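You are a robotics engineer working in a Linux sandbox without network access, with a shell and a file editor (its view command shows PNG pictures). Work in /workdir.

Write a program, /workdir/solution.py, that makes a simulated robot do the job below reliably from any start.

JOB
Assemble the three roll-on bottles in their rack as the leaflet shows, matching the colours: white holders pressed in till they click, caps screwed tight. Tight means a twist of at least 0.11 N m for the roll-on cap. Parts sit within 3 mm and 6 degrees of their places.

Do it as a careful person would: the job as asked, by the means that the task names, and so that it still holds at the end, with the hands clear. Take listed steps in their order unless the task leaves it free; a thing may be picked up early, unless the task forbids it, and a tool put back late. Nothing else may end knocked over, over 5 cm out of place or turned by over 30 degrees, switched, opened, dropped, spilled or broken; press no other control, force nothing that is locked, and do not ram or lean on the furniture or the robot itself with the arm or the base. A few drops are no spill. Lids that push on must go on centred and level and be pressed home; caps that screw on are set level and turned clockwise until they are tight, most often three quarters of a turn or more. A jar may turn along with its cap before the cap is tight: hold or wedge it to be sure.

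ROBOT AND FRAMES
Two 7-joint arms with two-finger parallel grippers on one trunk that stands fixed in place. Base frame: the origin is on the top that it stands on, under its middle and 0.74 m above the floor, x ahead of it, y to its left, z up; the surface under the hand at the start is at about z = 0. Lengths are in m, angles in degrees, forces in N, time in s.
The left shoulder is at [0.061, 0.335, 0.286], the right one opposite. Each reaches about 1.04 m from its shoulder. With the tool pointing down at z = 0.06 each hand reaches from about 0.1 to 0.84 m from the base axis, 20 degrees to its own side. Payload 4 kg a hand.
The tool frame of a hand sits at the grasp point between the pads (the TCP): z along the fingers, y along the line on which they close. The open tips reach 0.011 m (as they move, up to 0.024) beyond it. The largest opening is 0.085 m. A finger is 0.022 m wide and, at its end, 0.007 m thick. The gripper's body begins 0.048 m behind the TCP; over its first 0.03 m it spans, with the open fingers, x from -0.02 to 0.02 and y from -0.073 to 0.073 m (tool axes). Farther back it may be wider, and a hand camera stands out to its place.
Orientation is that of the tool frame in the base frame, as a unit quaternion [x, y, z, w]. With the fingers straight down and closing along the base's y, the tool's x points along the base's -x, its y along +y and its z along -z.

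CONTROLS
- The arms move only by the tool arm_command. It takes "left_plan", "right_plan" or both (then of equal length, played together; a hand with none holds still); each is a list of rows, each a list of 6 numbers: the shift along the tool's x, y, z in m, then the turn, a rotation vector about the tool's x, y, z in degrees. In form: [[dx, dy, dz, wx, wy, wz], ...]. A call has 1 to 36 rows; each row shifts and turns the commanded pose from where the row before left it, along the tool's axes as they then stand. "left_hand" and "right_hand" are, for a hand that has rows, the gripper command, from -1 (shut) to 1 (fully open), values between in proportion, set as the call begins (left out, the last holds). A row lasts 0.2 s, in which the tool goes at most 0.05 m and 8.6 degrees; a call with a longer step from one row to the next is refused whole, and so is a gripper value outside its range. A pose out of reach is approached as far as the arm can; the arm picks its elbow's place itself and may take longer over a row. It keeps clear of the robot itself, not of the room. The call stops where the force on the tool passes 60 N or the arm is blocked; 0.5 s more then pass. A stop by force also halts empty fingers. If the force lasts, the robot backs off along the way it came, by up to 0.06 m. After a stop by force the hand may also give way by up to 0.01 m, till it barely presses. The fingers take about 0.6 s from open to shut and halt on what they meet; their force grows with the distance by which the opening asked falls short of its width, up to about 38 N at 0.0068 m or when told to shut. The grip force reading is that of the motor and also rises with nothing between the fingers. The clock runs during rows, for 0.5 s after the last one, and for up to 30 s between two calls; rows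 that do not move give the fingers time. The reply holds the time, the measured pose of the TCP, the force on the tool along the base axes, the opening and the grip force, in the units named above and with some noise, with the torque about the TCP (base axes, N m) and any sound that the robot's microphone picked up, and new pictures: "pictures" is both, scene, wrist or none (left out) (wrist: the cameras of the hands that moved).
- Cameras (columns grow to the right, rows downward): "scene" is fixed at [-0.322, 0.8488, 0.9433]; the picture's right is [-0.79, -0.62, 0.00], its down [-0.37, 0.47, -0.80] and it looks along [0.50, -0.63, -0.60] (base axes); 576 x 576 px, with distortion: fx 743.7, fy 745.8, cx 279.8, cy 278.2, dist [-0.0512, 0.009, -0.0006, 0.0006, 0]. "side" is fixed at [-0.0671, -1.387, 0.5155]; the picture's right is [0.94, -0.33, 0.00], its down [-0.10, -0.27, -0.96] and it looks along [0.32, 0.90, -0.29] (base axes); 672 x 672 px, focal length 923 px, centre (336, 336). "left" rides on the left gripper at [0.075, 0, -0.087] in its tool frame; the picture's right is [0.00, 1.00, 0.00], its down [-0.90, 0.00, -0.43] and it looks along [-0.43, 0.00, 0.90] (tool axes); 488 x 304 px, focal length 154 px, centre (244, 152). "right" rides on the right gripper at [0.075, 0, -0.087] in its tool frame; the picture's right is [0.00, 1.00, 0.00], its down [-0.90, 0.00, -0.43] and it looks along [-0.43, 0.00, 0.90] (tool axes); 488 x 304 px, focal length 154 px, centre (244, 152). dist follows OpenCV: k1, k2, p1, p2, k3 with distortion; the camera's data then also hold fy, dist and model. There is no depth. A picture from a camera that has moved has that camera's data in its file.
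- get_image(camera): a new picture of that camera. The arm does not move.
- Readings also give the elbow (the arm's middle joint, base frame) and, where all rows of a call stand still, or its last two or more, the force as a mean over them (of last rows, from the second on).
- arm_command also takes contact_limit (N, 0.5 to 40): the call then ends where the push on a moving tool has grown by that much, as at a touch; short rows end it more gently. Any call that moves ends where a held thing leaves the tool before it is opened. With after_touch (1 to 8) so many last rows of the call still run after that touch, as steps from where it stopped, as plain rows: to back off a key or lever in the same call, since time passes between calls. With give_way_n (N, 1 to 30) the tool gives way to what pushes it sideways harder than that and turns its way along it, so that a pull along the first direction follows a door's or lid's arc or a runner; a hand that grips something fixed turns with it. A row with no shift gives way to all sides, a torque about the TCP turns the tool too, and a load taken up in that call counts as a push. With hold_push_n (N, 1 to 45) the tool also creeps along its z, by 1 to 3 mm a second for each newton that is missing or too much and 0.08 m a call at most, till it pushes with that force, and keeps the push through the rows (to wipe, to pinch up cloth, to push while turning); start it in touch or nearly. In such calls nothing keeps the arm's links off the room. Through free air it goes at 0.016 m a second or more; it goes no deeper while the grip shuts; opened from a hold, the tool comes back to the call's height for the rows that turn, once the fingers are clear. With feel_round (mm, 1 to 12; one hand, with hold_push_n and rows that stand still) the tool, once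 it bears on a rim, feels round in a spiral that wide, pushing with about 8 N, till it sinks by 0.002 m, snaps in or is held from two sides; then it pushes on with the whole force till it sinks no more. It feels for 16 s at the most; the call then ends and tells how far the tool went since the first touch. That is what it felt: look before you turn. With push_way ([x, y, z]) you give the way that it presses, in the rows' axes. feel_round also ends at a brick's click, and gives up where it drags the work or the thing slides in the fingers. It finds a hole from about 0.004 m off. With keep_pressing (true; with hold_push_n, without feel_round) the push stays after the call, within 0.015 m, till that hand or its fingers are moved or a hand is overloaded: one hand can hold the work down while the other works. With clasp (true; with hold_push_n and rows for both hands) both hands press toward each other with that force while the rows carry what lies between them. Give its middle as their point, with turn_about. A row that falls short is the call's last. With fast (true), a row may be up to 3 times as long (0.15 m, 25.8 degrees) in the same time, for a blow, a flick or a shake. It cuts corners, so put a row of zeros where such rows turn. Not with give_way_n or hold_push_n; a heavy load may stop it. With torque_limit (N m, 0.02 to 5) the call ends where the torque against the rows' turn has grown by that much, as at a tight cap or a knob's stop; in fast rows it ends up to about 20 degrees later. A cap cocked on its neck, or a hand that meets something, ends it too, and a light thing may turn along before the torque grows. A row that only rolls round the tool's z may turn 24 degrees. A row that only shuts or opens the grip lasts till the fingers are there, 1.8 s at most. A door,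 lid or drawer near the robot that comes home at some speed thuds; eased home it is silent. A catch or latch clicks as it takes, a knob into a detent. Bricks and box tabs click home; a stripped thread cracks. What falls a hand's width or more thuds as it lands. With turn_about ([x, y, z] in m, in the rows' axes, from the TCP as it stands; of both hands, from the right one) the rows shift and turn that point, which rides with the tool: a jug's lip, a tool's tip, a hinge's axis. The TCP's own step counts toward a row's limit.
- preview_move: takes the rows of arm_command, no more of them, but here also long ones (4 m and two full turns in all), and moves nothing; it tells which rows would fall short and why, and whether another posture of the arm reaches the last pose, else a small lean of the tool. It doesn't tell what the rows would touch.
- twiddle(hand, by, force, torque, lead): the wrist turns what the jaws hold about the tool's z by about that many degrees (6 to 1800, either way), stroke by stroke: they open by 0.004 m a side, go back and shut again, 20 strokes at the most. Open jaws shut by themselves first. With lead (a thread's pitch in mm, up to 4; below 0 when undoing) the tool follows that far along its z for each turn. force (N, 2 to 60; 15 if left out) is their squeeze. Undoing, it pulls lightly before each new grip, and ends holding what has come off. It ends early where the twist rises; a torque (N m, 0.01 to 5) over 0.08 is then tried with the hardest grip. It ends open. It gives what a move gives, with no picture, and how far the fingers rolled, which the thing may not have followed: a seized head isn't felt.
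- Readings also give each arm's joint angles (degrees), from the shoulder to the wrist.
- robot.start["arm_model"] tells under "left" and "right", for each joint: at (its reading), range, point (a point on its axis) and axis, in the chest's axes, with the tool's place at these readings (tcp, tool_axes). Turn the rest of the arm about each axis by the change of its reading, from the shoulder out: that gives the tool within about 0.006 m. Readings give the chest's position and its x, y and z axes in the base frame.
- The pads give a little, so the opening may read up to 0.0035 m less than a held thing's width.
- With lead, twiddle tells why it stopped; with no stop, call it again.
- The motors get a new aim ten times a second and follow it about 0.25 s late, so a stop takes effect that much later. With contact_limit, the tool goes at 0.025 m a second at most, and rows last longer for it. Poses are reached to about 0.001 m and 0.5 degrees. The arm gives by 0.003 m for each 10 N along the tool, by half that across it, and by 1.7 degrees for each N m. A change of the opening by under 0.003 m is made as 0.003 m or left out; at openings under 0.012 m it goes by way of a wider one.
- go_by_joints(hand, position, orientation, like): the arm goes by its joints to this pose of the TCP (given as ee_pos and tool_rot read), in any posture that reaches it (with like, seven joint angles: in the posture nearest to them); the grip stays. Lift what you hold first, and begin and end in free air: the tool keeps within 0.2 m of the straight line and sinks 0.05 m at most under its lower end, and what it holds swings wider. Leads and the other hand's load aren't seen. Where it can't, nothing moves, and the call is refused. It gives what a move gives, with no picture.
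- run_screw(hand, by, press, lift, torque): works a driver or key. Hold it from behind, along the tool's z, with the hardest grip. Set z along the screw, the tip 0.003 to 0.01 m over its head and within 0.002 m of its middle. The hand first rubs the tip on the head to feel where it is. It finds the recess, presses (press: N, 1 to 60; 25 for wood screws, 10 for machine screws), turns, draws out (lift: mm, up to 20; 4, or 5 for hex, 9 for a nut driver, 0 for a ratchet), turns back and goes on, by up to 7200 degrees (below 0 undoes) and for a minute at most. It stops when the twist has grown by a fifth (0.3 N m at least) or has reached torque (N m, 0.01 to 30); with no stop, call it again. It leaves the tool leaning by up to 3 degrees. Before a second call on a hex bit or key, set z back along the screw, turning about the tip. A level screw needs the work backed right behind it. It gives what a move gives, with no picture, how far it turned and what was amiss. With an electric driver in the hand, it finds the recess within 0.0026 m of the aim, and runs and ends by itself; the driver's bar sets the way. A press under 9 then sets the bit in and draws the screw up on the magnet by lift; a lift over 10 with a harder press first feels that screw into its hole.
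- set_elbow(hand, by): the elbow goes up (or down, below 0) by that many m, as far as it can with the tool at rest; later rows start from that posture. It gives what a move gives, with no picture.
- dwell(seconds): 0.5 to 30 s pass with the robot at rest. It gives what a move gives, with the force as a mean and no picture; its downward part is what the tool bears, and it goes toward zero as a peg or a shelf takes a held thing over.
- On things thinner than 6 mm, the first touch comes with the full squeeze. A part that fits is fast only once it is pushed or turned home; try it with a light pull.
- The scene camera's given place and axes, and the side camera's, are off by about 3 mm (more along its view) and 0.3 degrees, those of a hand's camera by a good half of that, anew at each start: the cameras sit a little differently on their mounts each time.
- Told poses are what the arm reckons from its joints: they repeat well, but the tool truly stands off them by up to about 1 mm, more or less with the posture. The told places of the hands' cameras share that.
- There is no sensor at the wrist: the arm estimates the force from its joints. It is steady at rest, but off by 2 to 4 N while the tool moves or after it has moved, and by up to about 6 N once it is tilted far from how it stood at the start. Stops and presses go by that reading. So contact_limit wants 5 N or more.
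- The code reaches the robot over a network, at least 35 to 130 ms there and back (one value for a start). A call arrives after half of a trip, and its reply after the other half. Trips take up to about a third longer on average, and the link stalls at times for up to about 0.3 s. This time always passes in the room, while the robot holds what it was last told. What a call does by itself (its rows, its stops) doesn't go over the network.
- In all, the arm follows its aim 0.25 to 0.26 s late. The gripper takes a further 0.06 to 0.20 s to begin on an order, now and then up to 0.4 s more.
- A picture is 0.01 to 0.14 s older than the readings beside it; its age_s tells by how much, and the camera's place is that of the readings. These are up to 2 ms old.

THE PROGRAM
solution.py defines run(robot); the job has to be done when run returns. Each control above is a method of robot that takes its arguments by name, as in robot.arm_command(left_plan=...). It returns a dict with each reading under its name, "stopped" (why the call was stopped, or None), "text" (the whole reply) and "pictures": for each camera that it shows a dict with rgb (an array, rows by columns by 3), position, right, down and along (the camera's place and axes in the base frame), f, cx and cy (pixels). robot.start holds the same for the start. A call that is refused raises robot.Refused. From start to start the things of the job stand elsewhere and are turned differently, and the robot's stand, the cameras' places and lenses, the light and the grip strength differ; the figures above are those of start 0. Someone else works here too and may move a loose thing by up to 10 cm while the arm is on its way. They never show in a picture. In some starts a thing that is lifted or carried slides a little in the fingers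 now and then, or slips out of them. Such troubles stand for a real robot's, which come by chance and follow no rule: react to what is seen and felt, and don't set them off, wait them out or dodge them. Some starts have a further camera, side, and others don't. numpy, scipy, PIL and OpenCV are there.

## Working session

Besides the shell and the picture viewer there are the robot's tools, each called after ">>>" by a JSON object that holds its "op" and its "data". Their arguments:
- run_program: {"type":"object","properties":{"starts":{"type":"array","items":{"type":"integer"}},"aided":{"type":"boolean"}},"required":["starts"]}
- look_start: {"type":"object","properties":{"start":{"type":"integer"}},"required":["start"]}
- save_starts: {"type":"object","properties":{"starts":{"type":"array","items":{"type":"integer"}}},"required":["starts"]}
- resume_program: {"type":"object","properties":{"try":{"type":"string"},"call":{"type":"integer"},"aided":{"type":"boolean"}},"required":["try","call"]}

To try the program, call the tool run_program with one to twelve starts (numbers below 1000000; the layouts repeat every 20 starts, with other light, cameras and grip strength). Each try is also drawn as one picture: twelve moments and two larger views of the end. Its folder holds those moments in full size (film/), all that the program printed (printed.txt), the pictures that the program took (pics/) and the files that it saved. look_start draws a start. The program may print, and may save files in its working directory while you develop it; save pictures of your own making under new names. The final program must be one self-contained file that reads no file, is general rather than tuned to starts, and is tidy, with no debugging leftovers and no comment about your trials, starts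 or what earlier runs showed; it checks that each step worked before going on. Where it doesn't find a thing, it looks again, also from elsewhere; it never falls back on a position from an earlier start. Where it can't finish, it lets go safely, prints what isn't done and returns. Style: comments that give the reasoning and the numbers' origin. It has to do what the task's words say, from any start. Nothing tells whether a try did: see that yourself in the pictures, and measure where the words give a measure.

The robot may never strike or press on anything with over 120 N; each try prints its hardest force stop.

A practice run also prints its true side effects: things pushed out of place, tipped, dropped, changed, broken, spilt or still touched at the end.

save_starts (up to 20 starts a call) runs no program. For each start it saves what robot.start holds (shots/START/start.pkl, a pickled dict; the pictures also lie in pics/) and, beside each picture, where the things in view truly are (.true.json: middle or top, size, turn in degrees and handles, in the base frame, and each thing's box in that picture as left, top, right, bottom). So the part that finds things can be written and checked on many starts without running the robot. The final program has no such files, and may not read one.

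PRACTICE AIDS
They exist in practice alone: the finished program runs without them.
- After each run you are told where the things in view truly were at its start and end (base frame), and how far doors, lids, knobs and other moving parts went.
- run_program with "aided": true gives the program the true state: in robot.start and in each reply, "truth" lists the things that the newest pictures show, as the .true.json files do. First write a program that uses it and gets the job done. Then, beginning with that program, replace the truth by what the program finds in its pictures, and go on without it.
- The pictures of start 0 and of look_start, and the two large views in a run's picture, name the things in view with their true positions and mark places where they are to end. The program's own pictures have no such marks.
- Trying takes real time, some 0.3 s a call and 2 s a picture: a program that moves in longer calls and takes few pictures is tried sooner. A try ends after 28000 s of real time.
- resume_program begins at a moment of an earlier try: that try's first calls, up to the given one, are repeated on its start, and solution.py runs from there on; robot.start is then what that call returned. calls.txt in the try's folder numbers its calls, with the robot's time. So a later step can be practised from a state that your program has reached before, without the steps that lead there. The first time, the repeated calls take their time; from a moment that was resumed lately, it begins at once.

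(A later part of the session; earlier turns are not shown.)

```bash
cd /workdir/w; ls -la . src; cat build.sh; wc -l src/*
```

```text
.:
total 33648
drwxr-xr-x 3 agent agent    4096 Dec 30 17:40 .
drwxr-xr-x 7 agent agent    4096 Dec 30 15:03 ..
-rw-r--r-- 1 agent agent    1965 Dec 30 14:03 base.py
-rwxr-xr-x 1 agent agent     215 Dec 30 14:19 build.sh
-rw-r--r-- 1 agent agent    1381 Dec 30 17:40 lib.py
-rw-r--r-- 1 agent agent 4316101 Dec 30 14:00 m_left.png
-rw-r--r-- 1 agent agent 4264377 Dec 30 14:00 m_right.png
-rw-r--r-- 1 agent agent 2953026 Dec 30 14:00 m_scene_0.png
-rw-r--r-- 1 agent agent 3144211 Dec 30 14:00 m_scene_12.png
-rw-r--r-- 1 agent agent  984861 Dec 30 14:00 m_scene_18.png
-rw-r--r-- 1 agent agent 3070826 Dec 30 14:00 m_scene_6.png
-rw-r--r-- 1 agent agent 4203828 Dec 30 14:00 m_side_0.png
-rw-r--r-- 1 agent agent 4238815 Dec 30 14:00 m_side_12.png
-rw-r--r-- 1 agent agent 1401620 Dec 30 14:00 m_side_18.png
-rw-r--r-- 1 agent agent 4221522 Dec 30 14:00 m_side_6.png
-rw-r--r-- 1 agent agent    1544 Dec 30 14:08 meas.py
-rw-r--r-- 1 agent agent    2056 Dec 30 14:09 meas2.py
-rw-r--r-- 1 agent agent    1506 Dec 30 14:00 mont.py
-rw-r--r-- 1 agent agent   27006 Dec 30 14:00 mont.txt
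-rw-r--r-- 1 agent agent     593 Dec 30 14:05 sheet.py
drwxr-xr-x 2 agent agent    4096 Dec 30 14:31 src
-rw-r--r-- 1 agent agent    4673 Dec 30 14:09 vis0.py
-rw-r--r-- 1 agent agent  908904 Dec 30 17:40 z.png
-rw-r--r-- 1 agent agent     416 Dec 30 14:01 z.py
-rw-r--r-- 1 agent agent  643049 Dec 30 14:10 z2.png

src:
total 68
drwxr-xr-x 2 agent agent  4096 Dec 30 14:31 .
drwxr-xr-x 3 agent agent  4096 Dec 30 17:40 ..
-rw-r--r-- 1 agent agent  5259 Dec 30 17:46 1_model.py
-rw-r--r-- 1 agent agent 14462 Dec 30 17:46 2_vision.py
-rw-r--r-- 1 agent agent  7948 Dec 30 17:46 3_arm.py
-rw-r--r-- 1 agent agent 20044 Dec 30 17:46 4_job.py
-rw-r--r-- 1 agent agent  1908 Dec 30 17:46 dev.py
-rw-r--r-- 1 agent agent   543 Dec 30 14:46 exp.py
#!/bin/bash
cd /workdir/w/src; cat [0-9]*.py > /workdir/solution.py
[ -n "$1" ] && for f in "$@"; do cat $f.py >> /workdir/solution.py; done
python3 -m py_compile /workdir/solution.py && rm -rf /workdir/__pycache__
  167 src/1_model.py
  303 src/2_vision.py
  172 src/3_arm.py
  396 src/4_job.py
   44 src/dev.py
   13 src/exp.py
 1095 total
```

```bash
cd /workdir/w; cat src/1_model.py src/2_vision.py
```

```text
"""Assemble the three roll-on bottles in their rack.

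The leaflet's steps are done in its order: bottles into the pockets of their colour, white
holders pressed into the necks, balls into the holders, caps screwed on.  Everything is found
with the hand cameras, by fitting the outlines of the parts' known shapes to the pictures.

Lengths are in m and angles in degrees.  The parts' sizes were measured in close-up pictures.
"""
from dataclasses import dataclass, replace

import cv2
import numpy as np
from scipy.ndimage import map_coordinates
from scipy.optimize import least_squares
from scipy.spatial.transform import Rotation as Rot

UP = np.array([0.0, 0.0, 1.0])
HUES = {"pink": 352, "green": 122, "violet": 262}  # in the order of the rack's patches

# Heights above the table.
TRAY_FLOOR = 0.005
RACK_TOP = 0.030

# The rack, in its own frame: x along the row of pockets, each with its colour patch beside it.
RACK_SIZE = (0.200, 0.084)
PITCH = 0.066
POCKET_Y = 0.008
PATCH_Y, PATCH_SIZE = -0.027, (0.044, 0.018)

# The parts, each from the middle of its foot.
HEIGHT = {"bottle": 0.069, "holder": 0.020, "ball": 0.016, "cap": 0.036}
WIDTH = {"bottle": 0.032, "holder": 0.023, "ball": 0.016, "cap": 0.031}
SHOULDER, NECK_RADIUS, MOUTH_RADIUS = 0.055, 0.0125, 0.009
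STEM, STEM_RADIUS, CUP_RADIUS = 0.008, 0.0085, 0.0084
CAP_BAND = 0.004  # the gold band at the cap's open end doesn't show the cap's colour

# The height of each part's foot when it is home, felt with the fingers.
HOME = {"bottle": 0.010, "holder": 0.071, "ball": 0.081, "cap": 0.066}


def wrap(angle, period=360):
    return (angle + period / 2) % period - period / 2


def turned(angle):
    return Rot.from_euler("z", angle, degrees=True)


def bearing(vector):
    return np.degrees(np.arctan2(vector[1], vector[0]))


def towards(angle):
    return turned(angle).apply([1.0, 0.0, 0.0])


def circle(radius, z):
    angles = np.linspace(0, 2 * np.pi, 48, endpoint=False)
    return np.c_[radius * np.cos(angles), radius * np.sin(angles), np.full(48, z)]


def cylinder(radius, low, high):
    return np.vstack([circle(radius, low), circle(radius, high)])


def rectangle(x, y, size, z):
    return np.array([[x + i * size[0] / 2, y + j * size[1] / 2, z] for i in (-1, 1) for j in (-1, 1)])


def bottle_body(low):
    """A square prism whose edges are rounded off, as if cut back by 0.8 mm."""
    cut = 0.0008
    full, less = WIDTH["bottle"], WIDTH["bottle"] - 2 * cut
    sides = [rectangle(0, 0, size, z) for size in ((full, less), (less, full)) for z in (low + cut, SHOULDER - cut)]
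    return np.vstack(sides + [rectangle(0, 0, (less, less), z) for z in (low, SHOULDER)])


def sphere(radius):
    latitudes = np.radians(np.arange(-85, 86, 10))
    return np.vstack([circle(radius * np.cos(a), radius * (1 + np.sin(a))) for a in latitudes])


@dataclass
class Outline:
    """Convex pieces whose joint outline shows as a fall of `signal` to `contrast` of its value."""
    signal: str
    contrast: float
    pieces: list


def outlines(kind, colour, seated=False):
    """What a camera sees of a thing, loose or in its seat; the first entry is its silhouette."""
    if kind == "rack":
        return [Outline(c, 0.4, [rectangle(PITCH * (i - 1), PATCH_Y, PATCH_SIZE, RACK_TOP)])
                for i, c in enumerate(HUES)]
    top, radius = HEIGHT[kind], WIDTH[kind] / 2
    if kind == "bottle":
        body = bottle_body(RACK_TOP - HOME[kind] if seated else 0)
        return [Outline(colour, 0.4, [body, cylinder(NECK_RADIUS, SHOULDER, top)]),
                Outline("dark", 0.85, [circle(MOUTH_RADIUS, top)])]
    if kind == "holder":
        stem = [] if seated else [cylinder(STEM_RADIUS, 0, STEM)]
        return [Outline("white", 0.8, [cylinder(radius, STEM, top)] + stem),
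                Outline("dark", 0.8, [circle(CUP_RADIUS, top)])]
    if kind == "cap":
        return [Outline(colour, 0.4, [cylinder(radius, CAP_BAND, top)])]
    return [Outline(colour, 0.4, [sphere(radius)])]


@dataclass
class Pose:
    pos: np.ndarray
    rot: Rot

    def __call__(self, points):
        return self.rot.apply(np.array(points, float)) + self.pos

    def __mul__(self, other):
        return Pose(self(other.pos), self.rot * other.rot)

    def inv(self):
        return Pose(-self.rot.inv().apply(self.pos), self.rot.inv())

    def shifted(self, shift):
        return Pose(self.pos + shift, self.rot)

    @property
    def yaw(self):
        return bearing(self.rot.apply([1, 0, 0]))

    @property
    def axis(self):
        return self.rot.apply(UP)

    @property
    def tilt(self):
        return np.degrees(np.arccos(np.clip(self.axis[2], -1, 1)))


def upright(x, y, z, yaw=0.0):
    return Pose(np.array([x, y, z], float), turned(yaw))


@dataclass
class Thing:
    kind: str
    colour: str
    pose: Pose
    score: float = 0.0  # how well the pictures bear it out, 0 to 1

    def __str__(self):
        return f"{self.colour} {self.kind}"

    @property
    def points(self):
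        """Its surface, in its own frame."""
        return np.vstack(outlines(self.kind, self.colour)[0].pieces)

    @property
    def middle(self):
        return self.pose([0, 0, HEIGHT[self.kind] / 2])


class Trouble(Exception):
    """A step that did not work."""


# ---------------------------------------------------------------------------------- seeing

FINGER_TIP = 0.024  # beyond the TCP, at all openings under 0.05


class View:
    """A hand camera's picture, with the tool's pose and opening when it was taken."""

    def __init__(self, picture, tool, opening, mount):
        rgb = picture["rgb"].astype(np.float32)
        # Table and trays are grey and fill most of a picture: their tint is the camera's cast.
        lit = rgb[(rgb.min(2) > 45) & (rgb.max(2) < 250)]
        self.rgb = rgb / np.median(lit / lit.mean(1, keepdims=True), axis=0)
        red, green, blue = np.moveaxis(self.rgb, 2, 0)
        self.chroma = red - (green + blue) / 2 + 0.866j * (green - blue)
        axes = np.array([picture[name] for name in ("right", "down", "along")]).T
        self.told = Pose(np.array(picture["position"], float), Rot.from_matrix(axes))
        self.focal = picture["f"]
        self.centre = np.array([picture["cx"], picture["cy"]]) - 0.5
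        self.tool, self.opening = tool, opening
        self.set_mount(mount)

    def set_mount(self, mount):
        """`mount` is the camera's true pose in the frame of its told one."""
        self.camera = self.told * mount
        self.axes = self.camera.rot.as_matrix()

    def depth(self, points):
        return (points - self.camera.pos) @ self.axes[:, 2]

    def project(self, points):
        local = (points - self.camera.pos) @ self.axes
        return self.focal * local[..., :2] / np.maximum(local[..., 2:], 1e-3) + self.centre

    def on_level(self, pixel, z):
        """Where the ray through a pixel comes down to height z (far off, if it never does)."""
        ray = self.axes @ np.r_[(pixel - self.centre) / self.focal, 1]
        return self.camera.pos + ray * (z - self.camera.pos[2]) / min(ray[2], -1e-3)

    def signal(self, name):
        """A picture in which the named colour is high; it mixes linearly across an edge."""
        if name == "white":
            return self.rgb.min(2)
        if name == "dark":
            return 255 - self.rgb.mean(2)
        return (self.chroma * np.exp(-1j * np.radians(HUES[name]))).real

    def masks(self, colour):
        """Where the colour is.  White is only lighter than its ground, so it has many levels."""
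        if colour == "white":
            light = cv2.GaussianBlur(self.signal("white"), (0, 0), 0.6)
            return [light > level for level in np.geomspace(70, 235, 10)]
        off_hue = wrap(np.degrees(np.angle(self.chroma)) - HUES[colour])
        return [(abs(off_hue) < 32) & (abs(self.chroma) > 8 + 0.13 * self.rgb.max(2))]

    def shows(self, points, cover=()):
        """Which points are in the picture, and behind neither the gripper nor a shape of `cover`."""
        pixels = self.project(points)
        size = np.array(self.rgb.shape[1::-1])
        seen = (self.depth(points) > 0.02) & (pixels > 3).all(1) & (pixels < size - 4).all(1)
        for shape in cover:
            seen &= Polygon(self.project(shape)).distance(pixels) > 3
        to_tool = self.tool.inv()
        eye = to_tool(self.camera.pos)
        rays = to_tool(points) - eye
        inner = self.opening / 2 + 0.0025
        tip = FINGER_TIP + 0.001 if self.opening < 0.07 else 0.015
        # Boxes round the palm, and round each side's finger and links.
        boxes = [np.array([[-0.025, -0.08, -0.1], [0.025, 0.08, -0.046]])]
        for side in (-1, 1):
            boxes.append(np.array([[-0.013, side * inner, -0.05], [0.013, side * (inner + 0.016), tip]]))
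            boxes.append(np.array([[-0.02, side * inner, -0.05], [0.02, side * 0.08, tip - 0.04]]))
        for box in boxes:
            cuts = (box - eye)[:, None] / np.where(rays == 0, 1e-9, rays)
            enter, leave = cuts.min(0).max(1), cuts.max(0).min(1)
            seen &= ~((enter < leave) & (enter < 1))
        return seen


class Polygon:
    """The convex hull of some pixels."""

    def __init__(self, pixels):
        self.index = cv2.convexHull(pixels.astype(np.float32), returnPoints=False)[:, 0]
        self.corners = pixels[self.index]
        sides = np.roll(self.corners, -1, 0) - self.corners
        self.lengths = np.linalg.norm(sides, axis=1) + 1e-9
        self.normals = sides[:, ::-1] * [1, -1] / self.lengths[:, None]

    def distance(self, pixels):
        """How far pixels lie beyond its sides; below 0 inside."""
        return ((pixels[:, None] - self.corners) * self.normals).sum(2).max(1)


def outline_samples(view, pose, pieces, cover=()):
    """Points of the pieces that lie on their joint outline, a pixel apart, and its normals."""
    polygons = [Polygon(view.project(pose(piece))) for piece in pieces]
    points, normals = [], []
    for piece, polygon in zip(pieces, polygons):
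        corners, ends = piece[polygon.index], np.cumsum(polygon.lengths)
        along = np.arange(0, min(ends[-1], 2000))
        side = np.searchsorted(ends, along)
        rest, length = ends[side] - along, polygon.lengths[side]
        share = (rest / length)[:, None]
        samples = corners[side] * share + np.roll(corners, -1, 0)[side] * (1 - share)
        keep = view.shows(pose(samples), cover)
        if len(corners) == 4:  # blur rounds a rectangle's corners off
            keep &= np.minimum(rest, length - rest) > 2.5
        beyond = view.project(pose(samples)) + 1.5 * polygon.normals[side]
        for other in polygons:
            if other is not polygon:
                keep &= other.distance(beyond) > 0
        points.append(samples[keep])
        normals.append(polygon.normals[side][keep])
    return np.vstack(points), np.vstack(normals)


def find_edges(signal, pixels, normals, reach, contrast):
    """For each pixel the place within `reach` along its normal where the signal falls."""
    steps = np.arange(-reach - 2, reach + 2.01, 0.25)  # so 8 steps are 2 px
    lines = pixels[:, None] + steps[:, None] * normals[:, None]
    values = map_coordinates(signal, [lines[..., 1], lines[..., 0]], order=1, mode="nearest")
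    inside, outside, offsets = values[:, :-16], values[:, 16:], steps[8:-8]
    fall = (values[:, 4:-12] - values[:, 12:-4]) * np.exp(-(offsets / reach) ** 2 / 2)
    fall *= (outside < contrast * inside) & (inside - outside > 10)
    best, rows = fall.argmax(1), np.arange(len(pixels))
    found = (fall[rows, best] > 0) & (best > 0) & (best < len(offsets) - 1)
    slope = np.clip(-np.diff(values[rows[:, None], best[:, None] + np.arange(1, 16)]), 0, None) ** 2
    offset = offsets[best] + slope @ (np.arange(14) - 6.5) / 4 / (slope.sum(1) + 1e-9)
    return pixels + offset[:, None] * normals, found


def nudged(pose, change, pivot=np.zeros(3)):
    """The pose after a shift and a turn (rotation vector) about `pivot`, all in its own axes."""
    turn = Rot.from_rotvec(change[3:6], degrees=True)
    return pose * Pose(change[:3] + pivot - turn.apply(pivot), turn)


@dataclass
class Fit:
    pose: Pose
    mount: Pose
    matched: int  # pixels of outline that lie within a pixel of an edge
    share: float  # the same as a share of the visible outline


def fit(views, pose, shape, spread, pivot=np.zeros(3), mount_spread=None, cover=(), reaches=(5, 3, 2, 2)):
    """Move a shape until its outlines lie on the pictures' edges.

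    `spread` is how far each of the six coordinates of `nudged` may plausibly change.  With
    `mount_spread` the camera's mount is fitted too.  Edges are sought within `reaches` pixels.
    """
    spread = np.r_[spread, np.zeros(6) if mount_spread is None else mount_spread]
    free = spread > 0

    def unpack(guess):
        change = np.zeros(12)
        change[free] = guess * spread[free]
        mount = nudged(upright(0, 0, 0), change[6:])
        if mount_spread is not None:
            for view in views:
                view.set_mount(mount)
        return nudged(pose, change, pivot), mount

    def misses(guess):
        now = unpack(guess)[0]
        return np.concatenate([((view.project(now(points)) - edges) * normals).sum(1)
                               for view, points, edges, normals in matches])

    guess = np.zeros(free.sum())
    for reach in reaches:
        now, matches, visible = unpack(guess)[0], [], 0
        for view in views:
            for outline in shape:
                points, normals = outline_samples(view, now, outline.pieces, cover)
                if len(points):
                    edges, found = find_edges(view.signal(outline.signal), view.project(now(points)),
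                                              normals, reach, outline.contrast)
                    visible += len(points)
                    if found.any():
                        matches.append((view, points[found], edges[found], normals[found]))
        if sum(len(match[1]) for match in matches) < 12:
            return Fit(*unpack(0 * guess), 0, 0.0)
        # Edges scatter by about 0.3 px, and more than that at first; neighbours err alike.
        scale = 0.3 if reach <= 2 else 1.0
        guess = least_squares(lambda g: np.r_[robust(misses(g) / scale) / 2, g], guess, max_nfev=12).x
    matched = int((abs(misses(guess)) < 1).sum())
    return Fit(*unpack(guess), matched, matched / visible)


def robust(misses):
    """Residuals whose squares are Cauchy's loss, so that stray edges count for little."""
    return np.sign(misses) * np.sqrt(np.log1p(misses ** 2))


def on_table(point):
    """Whether a point is in the part of the table that the hands can work on."""
    return 0.05 < point[0] < 0.66 and abs(point[1]) < 0.75


def spot_rack(view):
    """The rack's rough pose, from the row of three patches in a map of the plane of its top."""
    cell = 0.002
    xs, ys = np.arange(0.0, 0.5, cell), np.arange(-0.36, 0.4, cell)
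    grid = np.stack([*np.meshgrid(xs, ys), np.full((len(ys), len(xs)), RACK_TOP)], -1)
    pixels = view.project(grid).astype(np.float32)
    maps = [cv2.remap(view.masks(c)[0].astype(np.float32), pixels, None, cv2.INTER_LINEAR) for c in HUES]
    offsets = np.arange(-17, 18) * cell
    kernel_grid = np.stack([*np.meshgrid(offsets, offsets), np.zeros((35, 35))], -1).reshape(-1, 3)
    best = (0.0, None)
    for yaw in range(0, 360, 4):
        beyond = (abs(turned(-yaw).apply(kernel_grid)[:, :2]) - np.array(PATCH_SIZE) / 2).max(1)
        patch, margin = beyond < 0, (beyond > 0.002) & (beyond < 0.008)
        kernel = (patch / patch.sum() - margin / margin.sum()).reshape(35, 35).astype(np.float32)
        total = 0
        for i, colour_map in enumerate(maps):
            shift = turned(yaw).apply([PITCH * (i - 1), PATCH_Y, 0]) / cell
            total = total + cv2.warpAffine(cv2.filter2D(colour_map, -1, kernel) / 3,
                                           np.array([[1, 0, -shift[0]], [0, 1, -shift[1]]]), (len(xs), len(ys)))
        row, column = np.unravel_index(total.argmax(), total.shape)
        if total[row, column] > best[0]:
            best = (total[row, column], upright(xs[column], ys[row], 0, yaw))
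    return best[1] if best[0] > 0.4 else None


def blobs(view, kind, colour):
    """The convex hulls of a colour's patches that are about the size of such a part."""
    # A bottle's patches are joined across its labels.
    gap = int(view.focal * 0.025 / view.camera.pos[2]) | 1 if kind == "bottle" else 3
    corners = np.array([[-0.5, 0], [0.5, 0], [0, -0.5], [0, 0.5]], np.float32)
    hulls = []
    for mask in view.masks(colour):
        mask = cv2.morphologyEx(mask.astype(np.uint8), cv2.MORPH_CLOSE, np.ones((gap, gap), np.uint8))
        for contour in cv2.findContours(mask, cv2.RETR_LIST, cv2.CHAIN_APPROX_SIMPLE)[0]:
            if cv2.contourArea(contour, oriented=True) < 0:  # not a hole
                hull = cv2.convexHull((contour.astype(np.float32) + corners).reshape(-1, 2))
                place = view.on_level(centroid(hull), HEIGHT[kind] / 2)
                size = cv2.contourArea(hull) * (view.depth(place) / view.focal / WIDTH[kind]) ** 2
                if on_table(place) and 0.35 < size < 7:
                    hulls.append(hull)
    return hulls


def centroid(hull):
    moments = cv2.moments(hull)
    return np.array([moments["m10"], moments["m01"]]) / max(moments["m00"], 1e-9)


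def silhouette(view, pose, points):
    return cv2.convexHull(view.project(pose(points)).astype(np.float32))


def overlap(first, second):
    """Intersection over union of two convex polygons."""
    areas = cv2.contourArea(first), cv2.contourArea(second)
    shared = min(max(cv2.intersectConvexConvex(first, second)[0], 0), *areas)
    return shared / max(sum(areas) - shared, 1e-9)


def stances(kind):
    """The ways in which a part can rest on a tray: its turn and the height of its middle."""
    yaws = range(0, 90, 10) if kind == "bottle" else [0]
    return [(turned(yaw), TRAY_FLOOR + HEIGHT[kind] / 2) for yaw in yaws]


def spot(view, kind, colour):
    """For each blob of the colour that could be such a part, the pose that explains it best."""
    points = np.vstack(outlines(kind, colour)[0].pieces)
    half = np.array([0, 0, HEIGHT[kind] / 2])
    found = []
    for blob in blobs(view, kind, colour):
        best, aim = None, centroid(blob)
        for rot, z in stances(kind):
            middle = view.on_level(aim, z)
            pose = Pose(middle - rot.apply(half), rot)
            pose = pose.shifted(middle - view.on_level(centroid(silhouette(view, pose, points)), z))
            score = overlap(silhouette(view, pose, points), blob)
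            if score < 0.2:
                break
            if best is None or score > best.score:
                best = Thing(kind, colour, pose, score)
        if best is not None and best.score > 0.45:
            found.append(best)
    distinct = []
    for thing in sorted(found, key=lambda thing: -thing.score):
        if all(np.linalg.norm(thing.middle - other.middle) > 0.012 for other in distinct):
            distinct.append(thing)
    return distinct


def agreement(view, hulls, thing):
    """How well a picture's blobs match a part that was spotted in another picture."""
    shape = silhouette(view, thing.pose, thing.points)
    return max((overlap(shape, hull) for hull in hulls), default=0.0)


def refine(views, thing):
    """The part's exact pose on what it rests on."""
    spread = [0.005, 0.005, 0, 0, 0, 10 if thing.kind == "bottle" else 0]
    found = fit(views, thing.pose, outlines(thing.kind, thing.colour), spread)
    return replace(thing, pose=found.pose, score=found.share)
```

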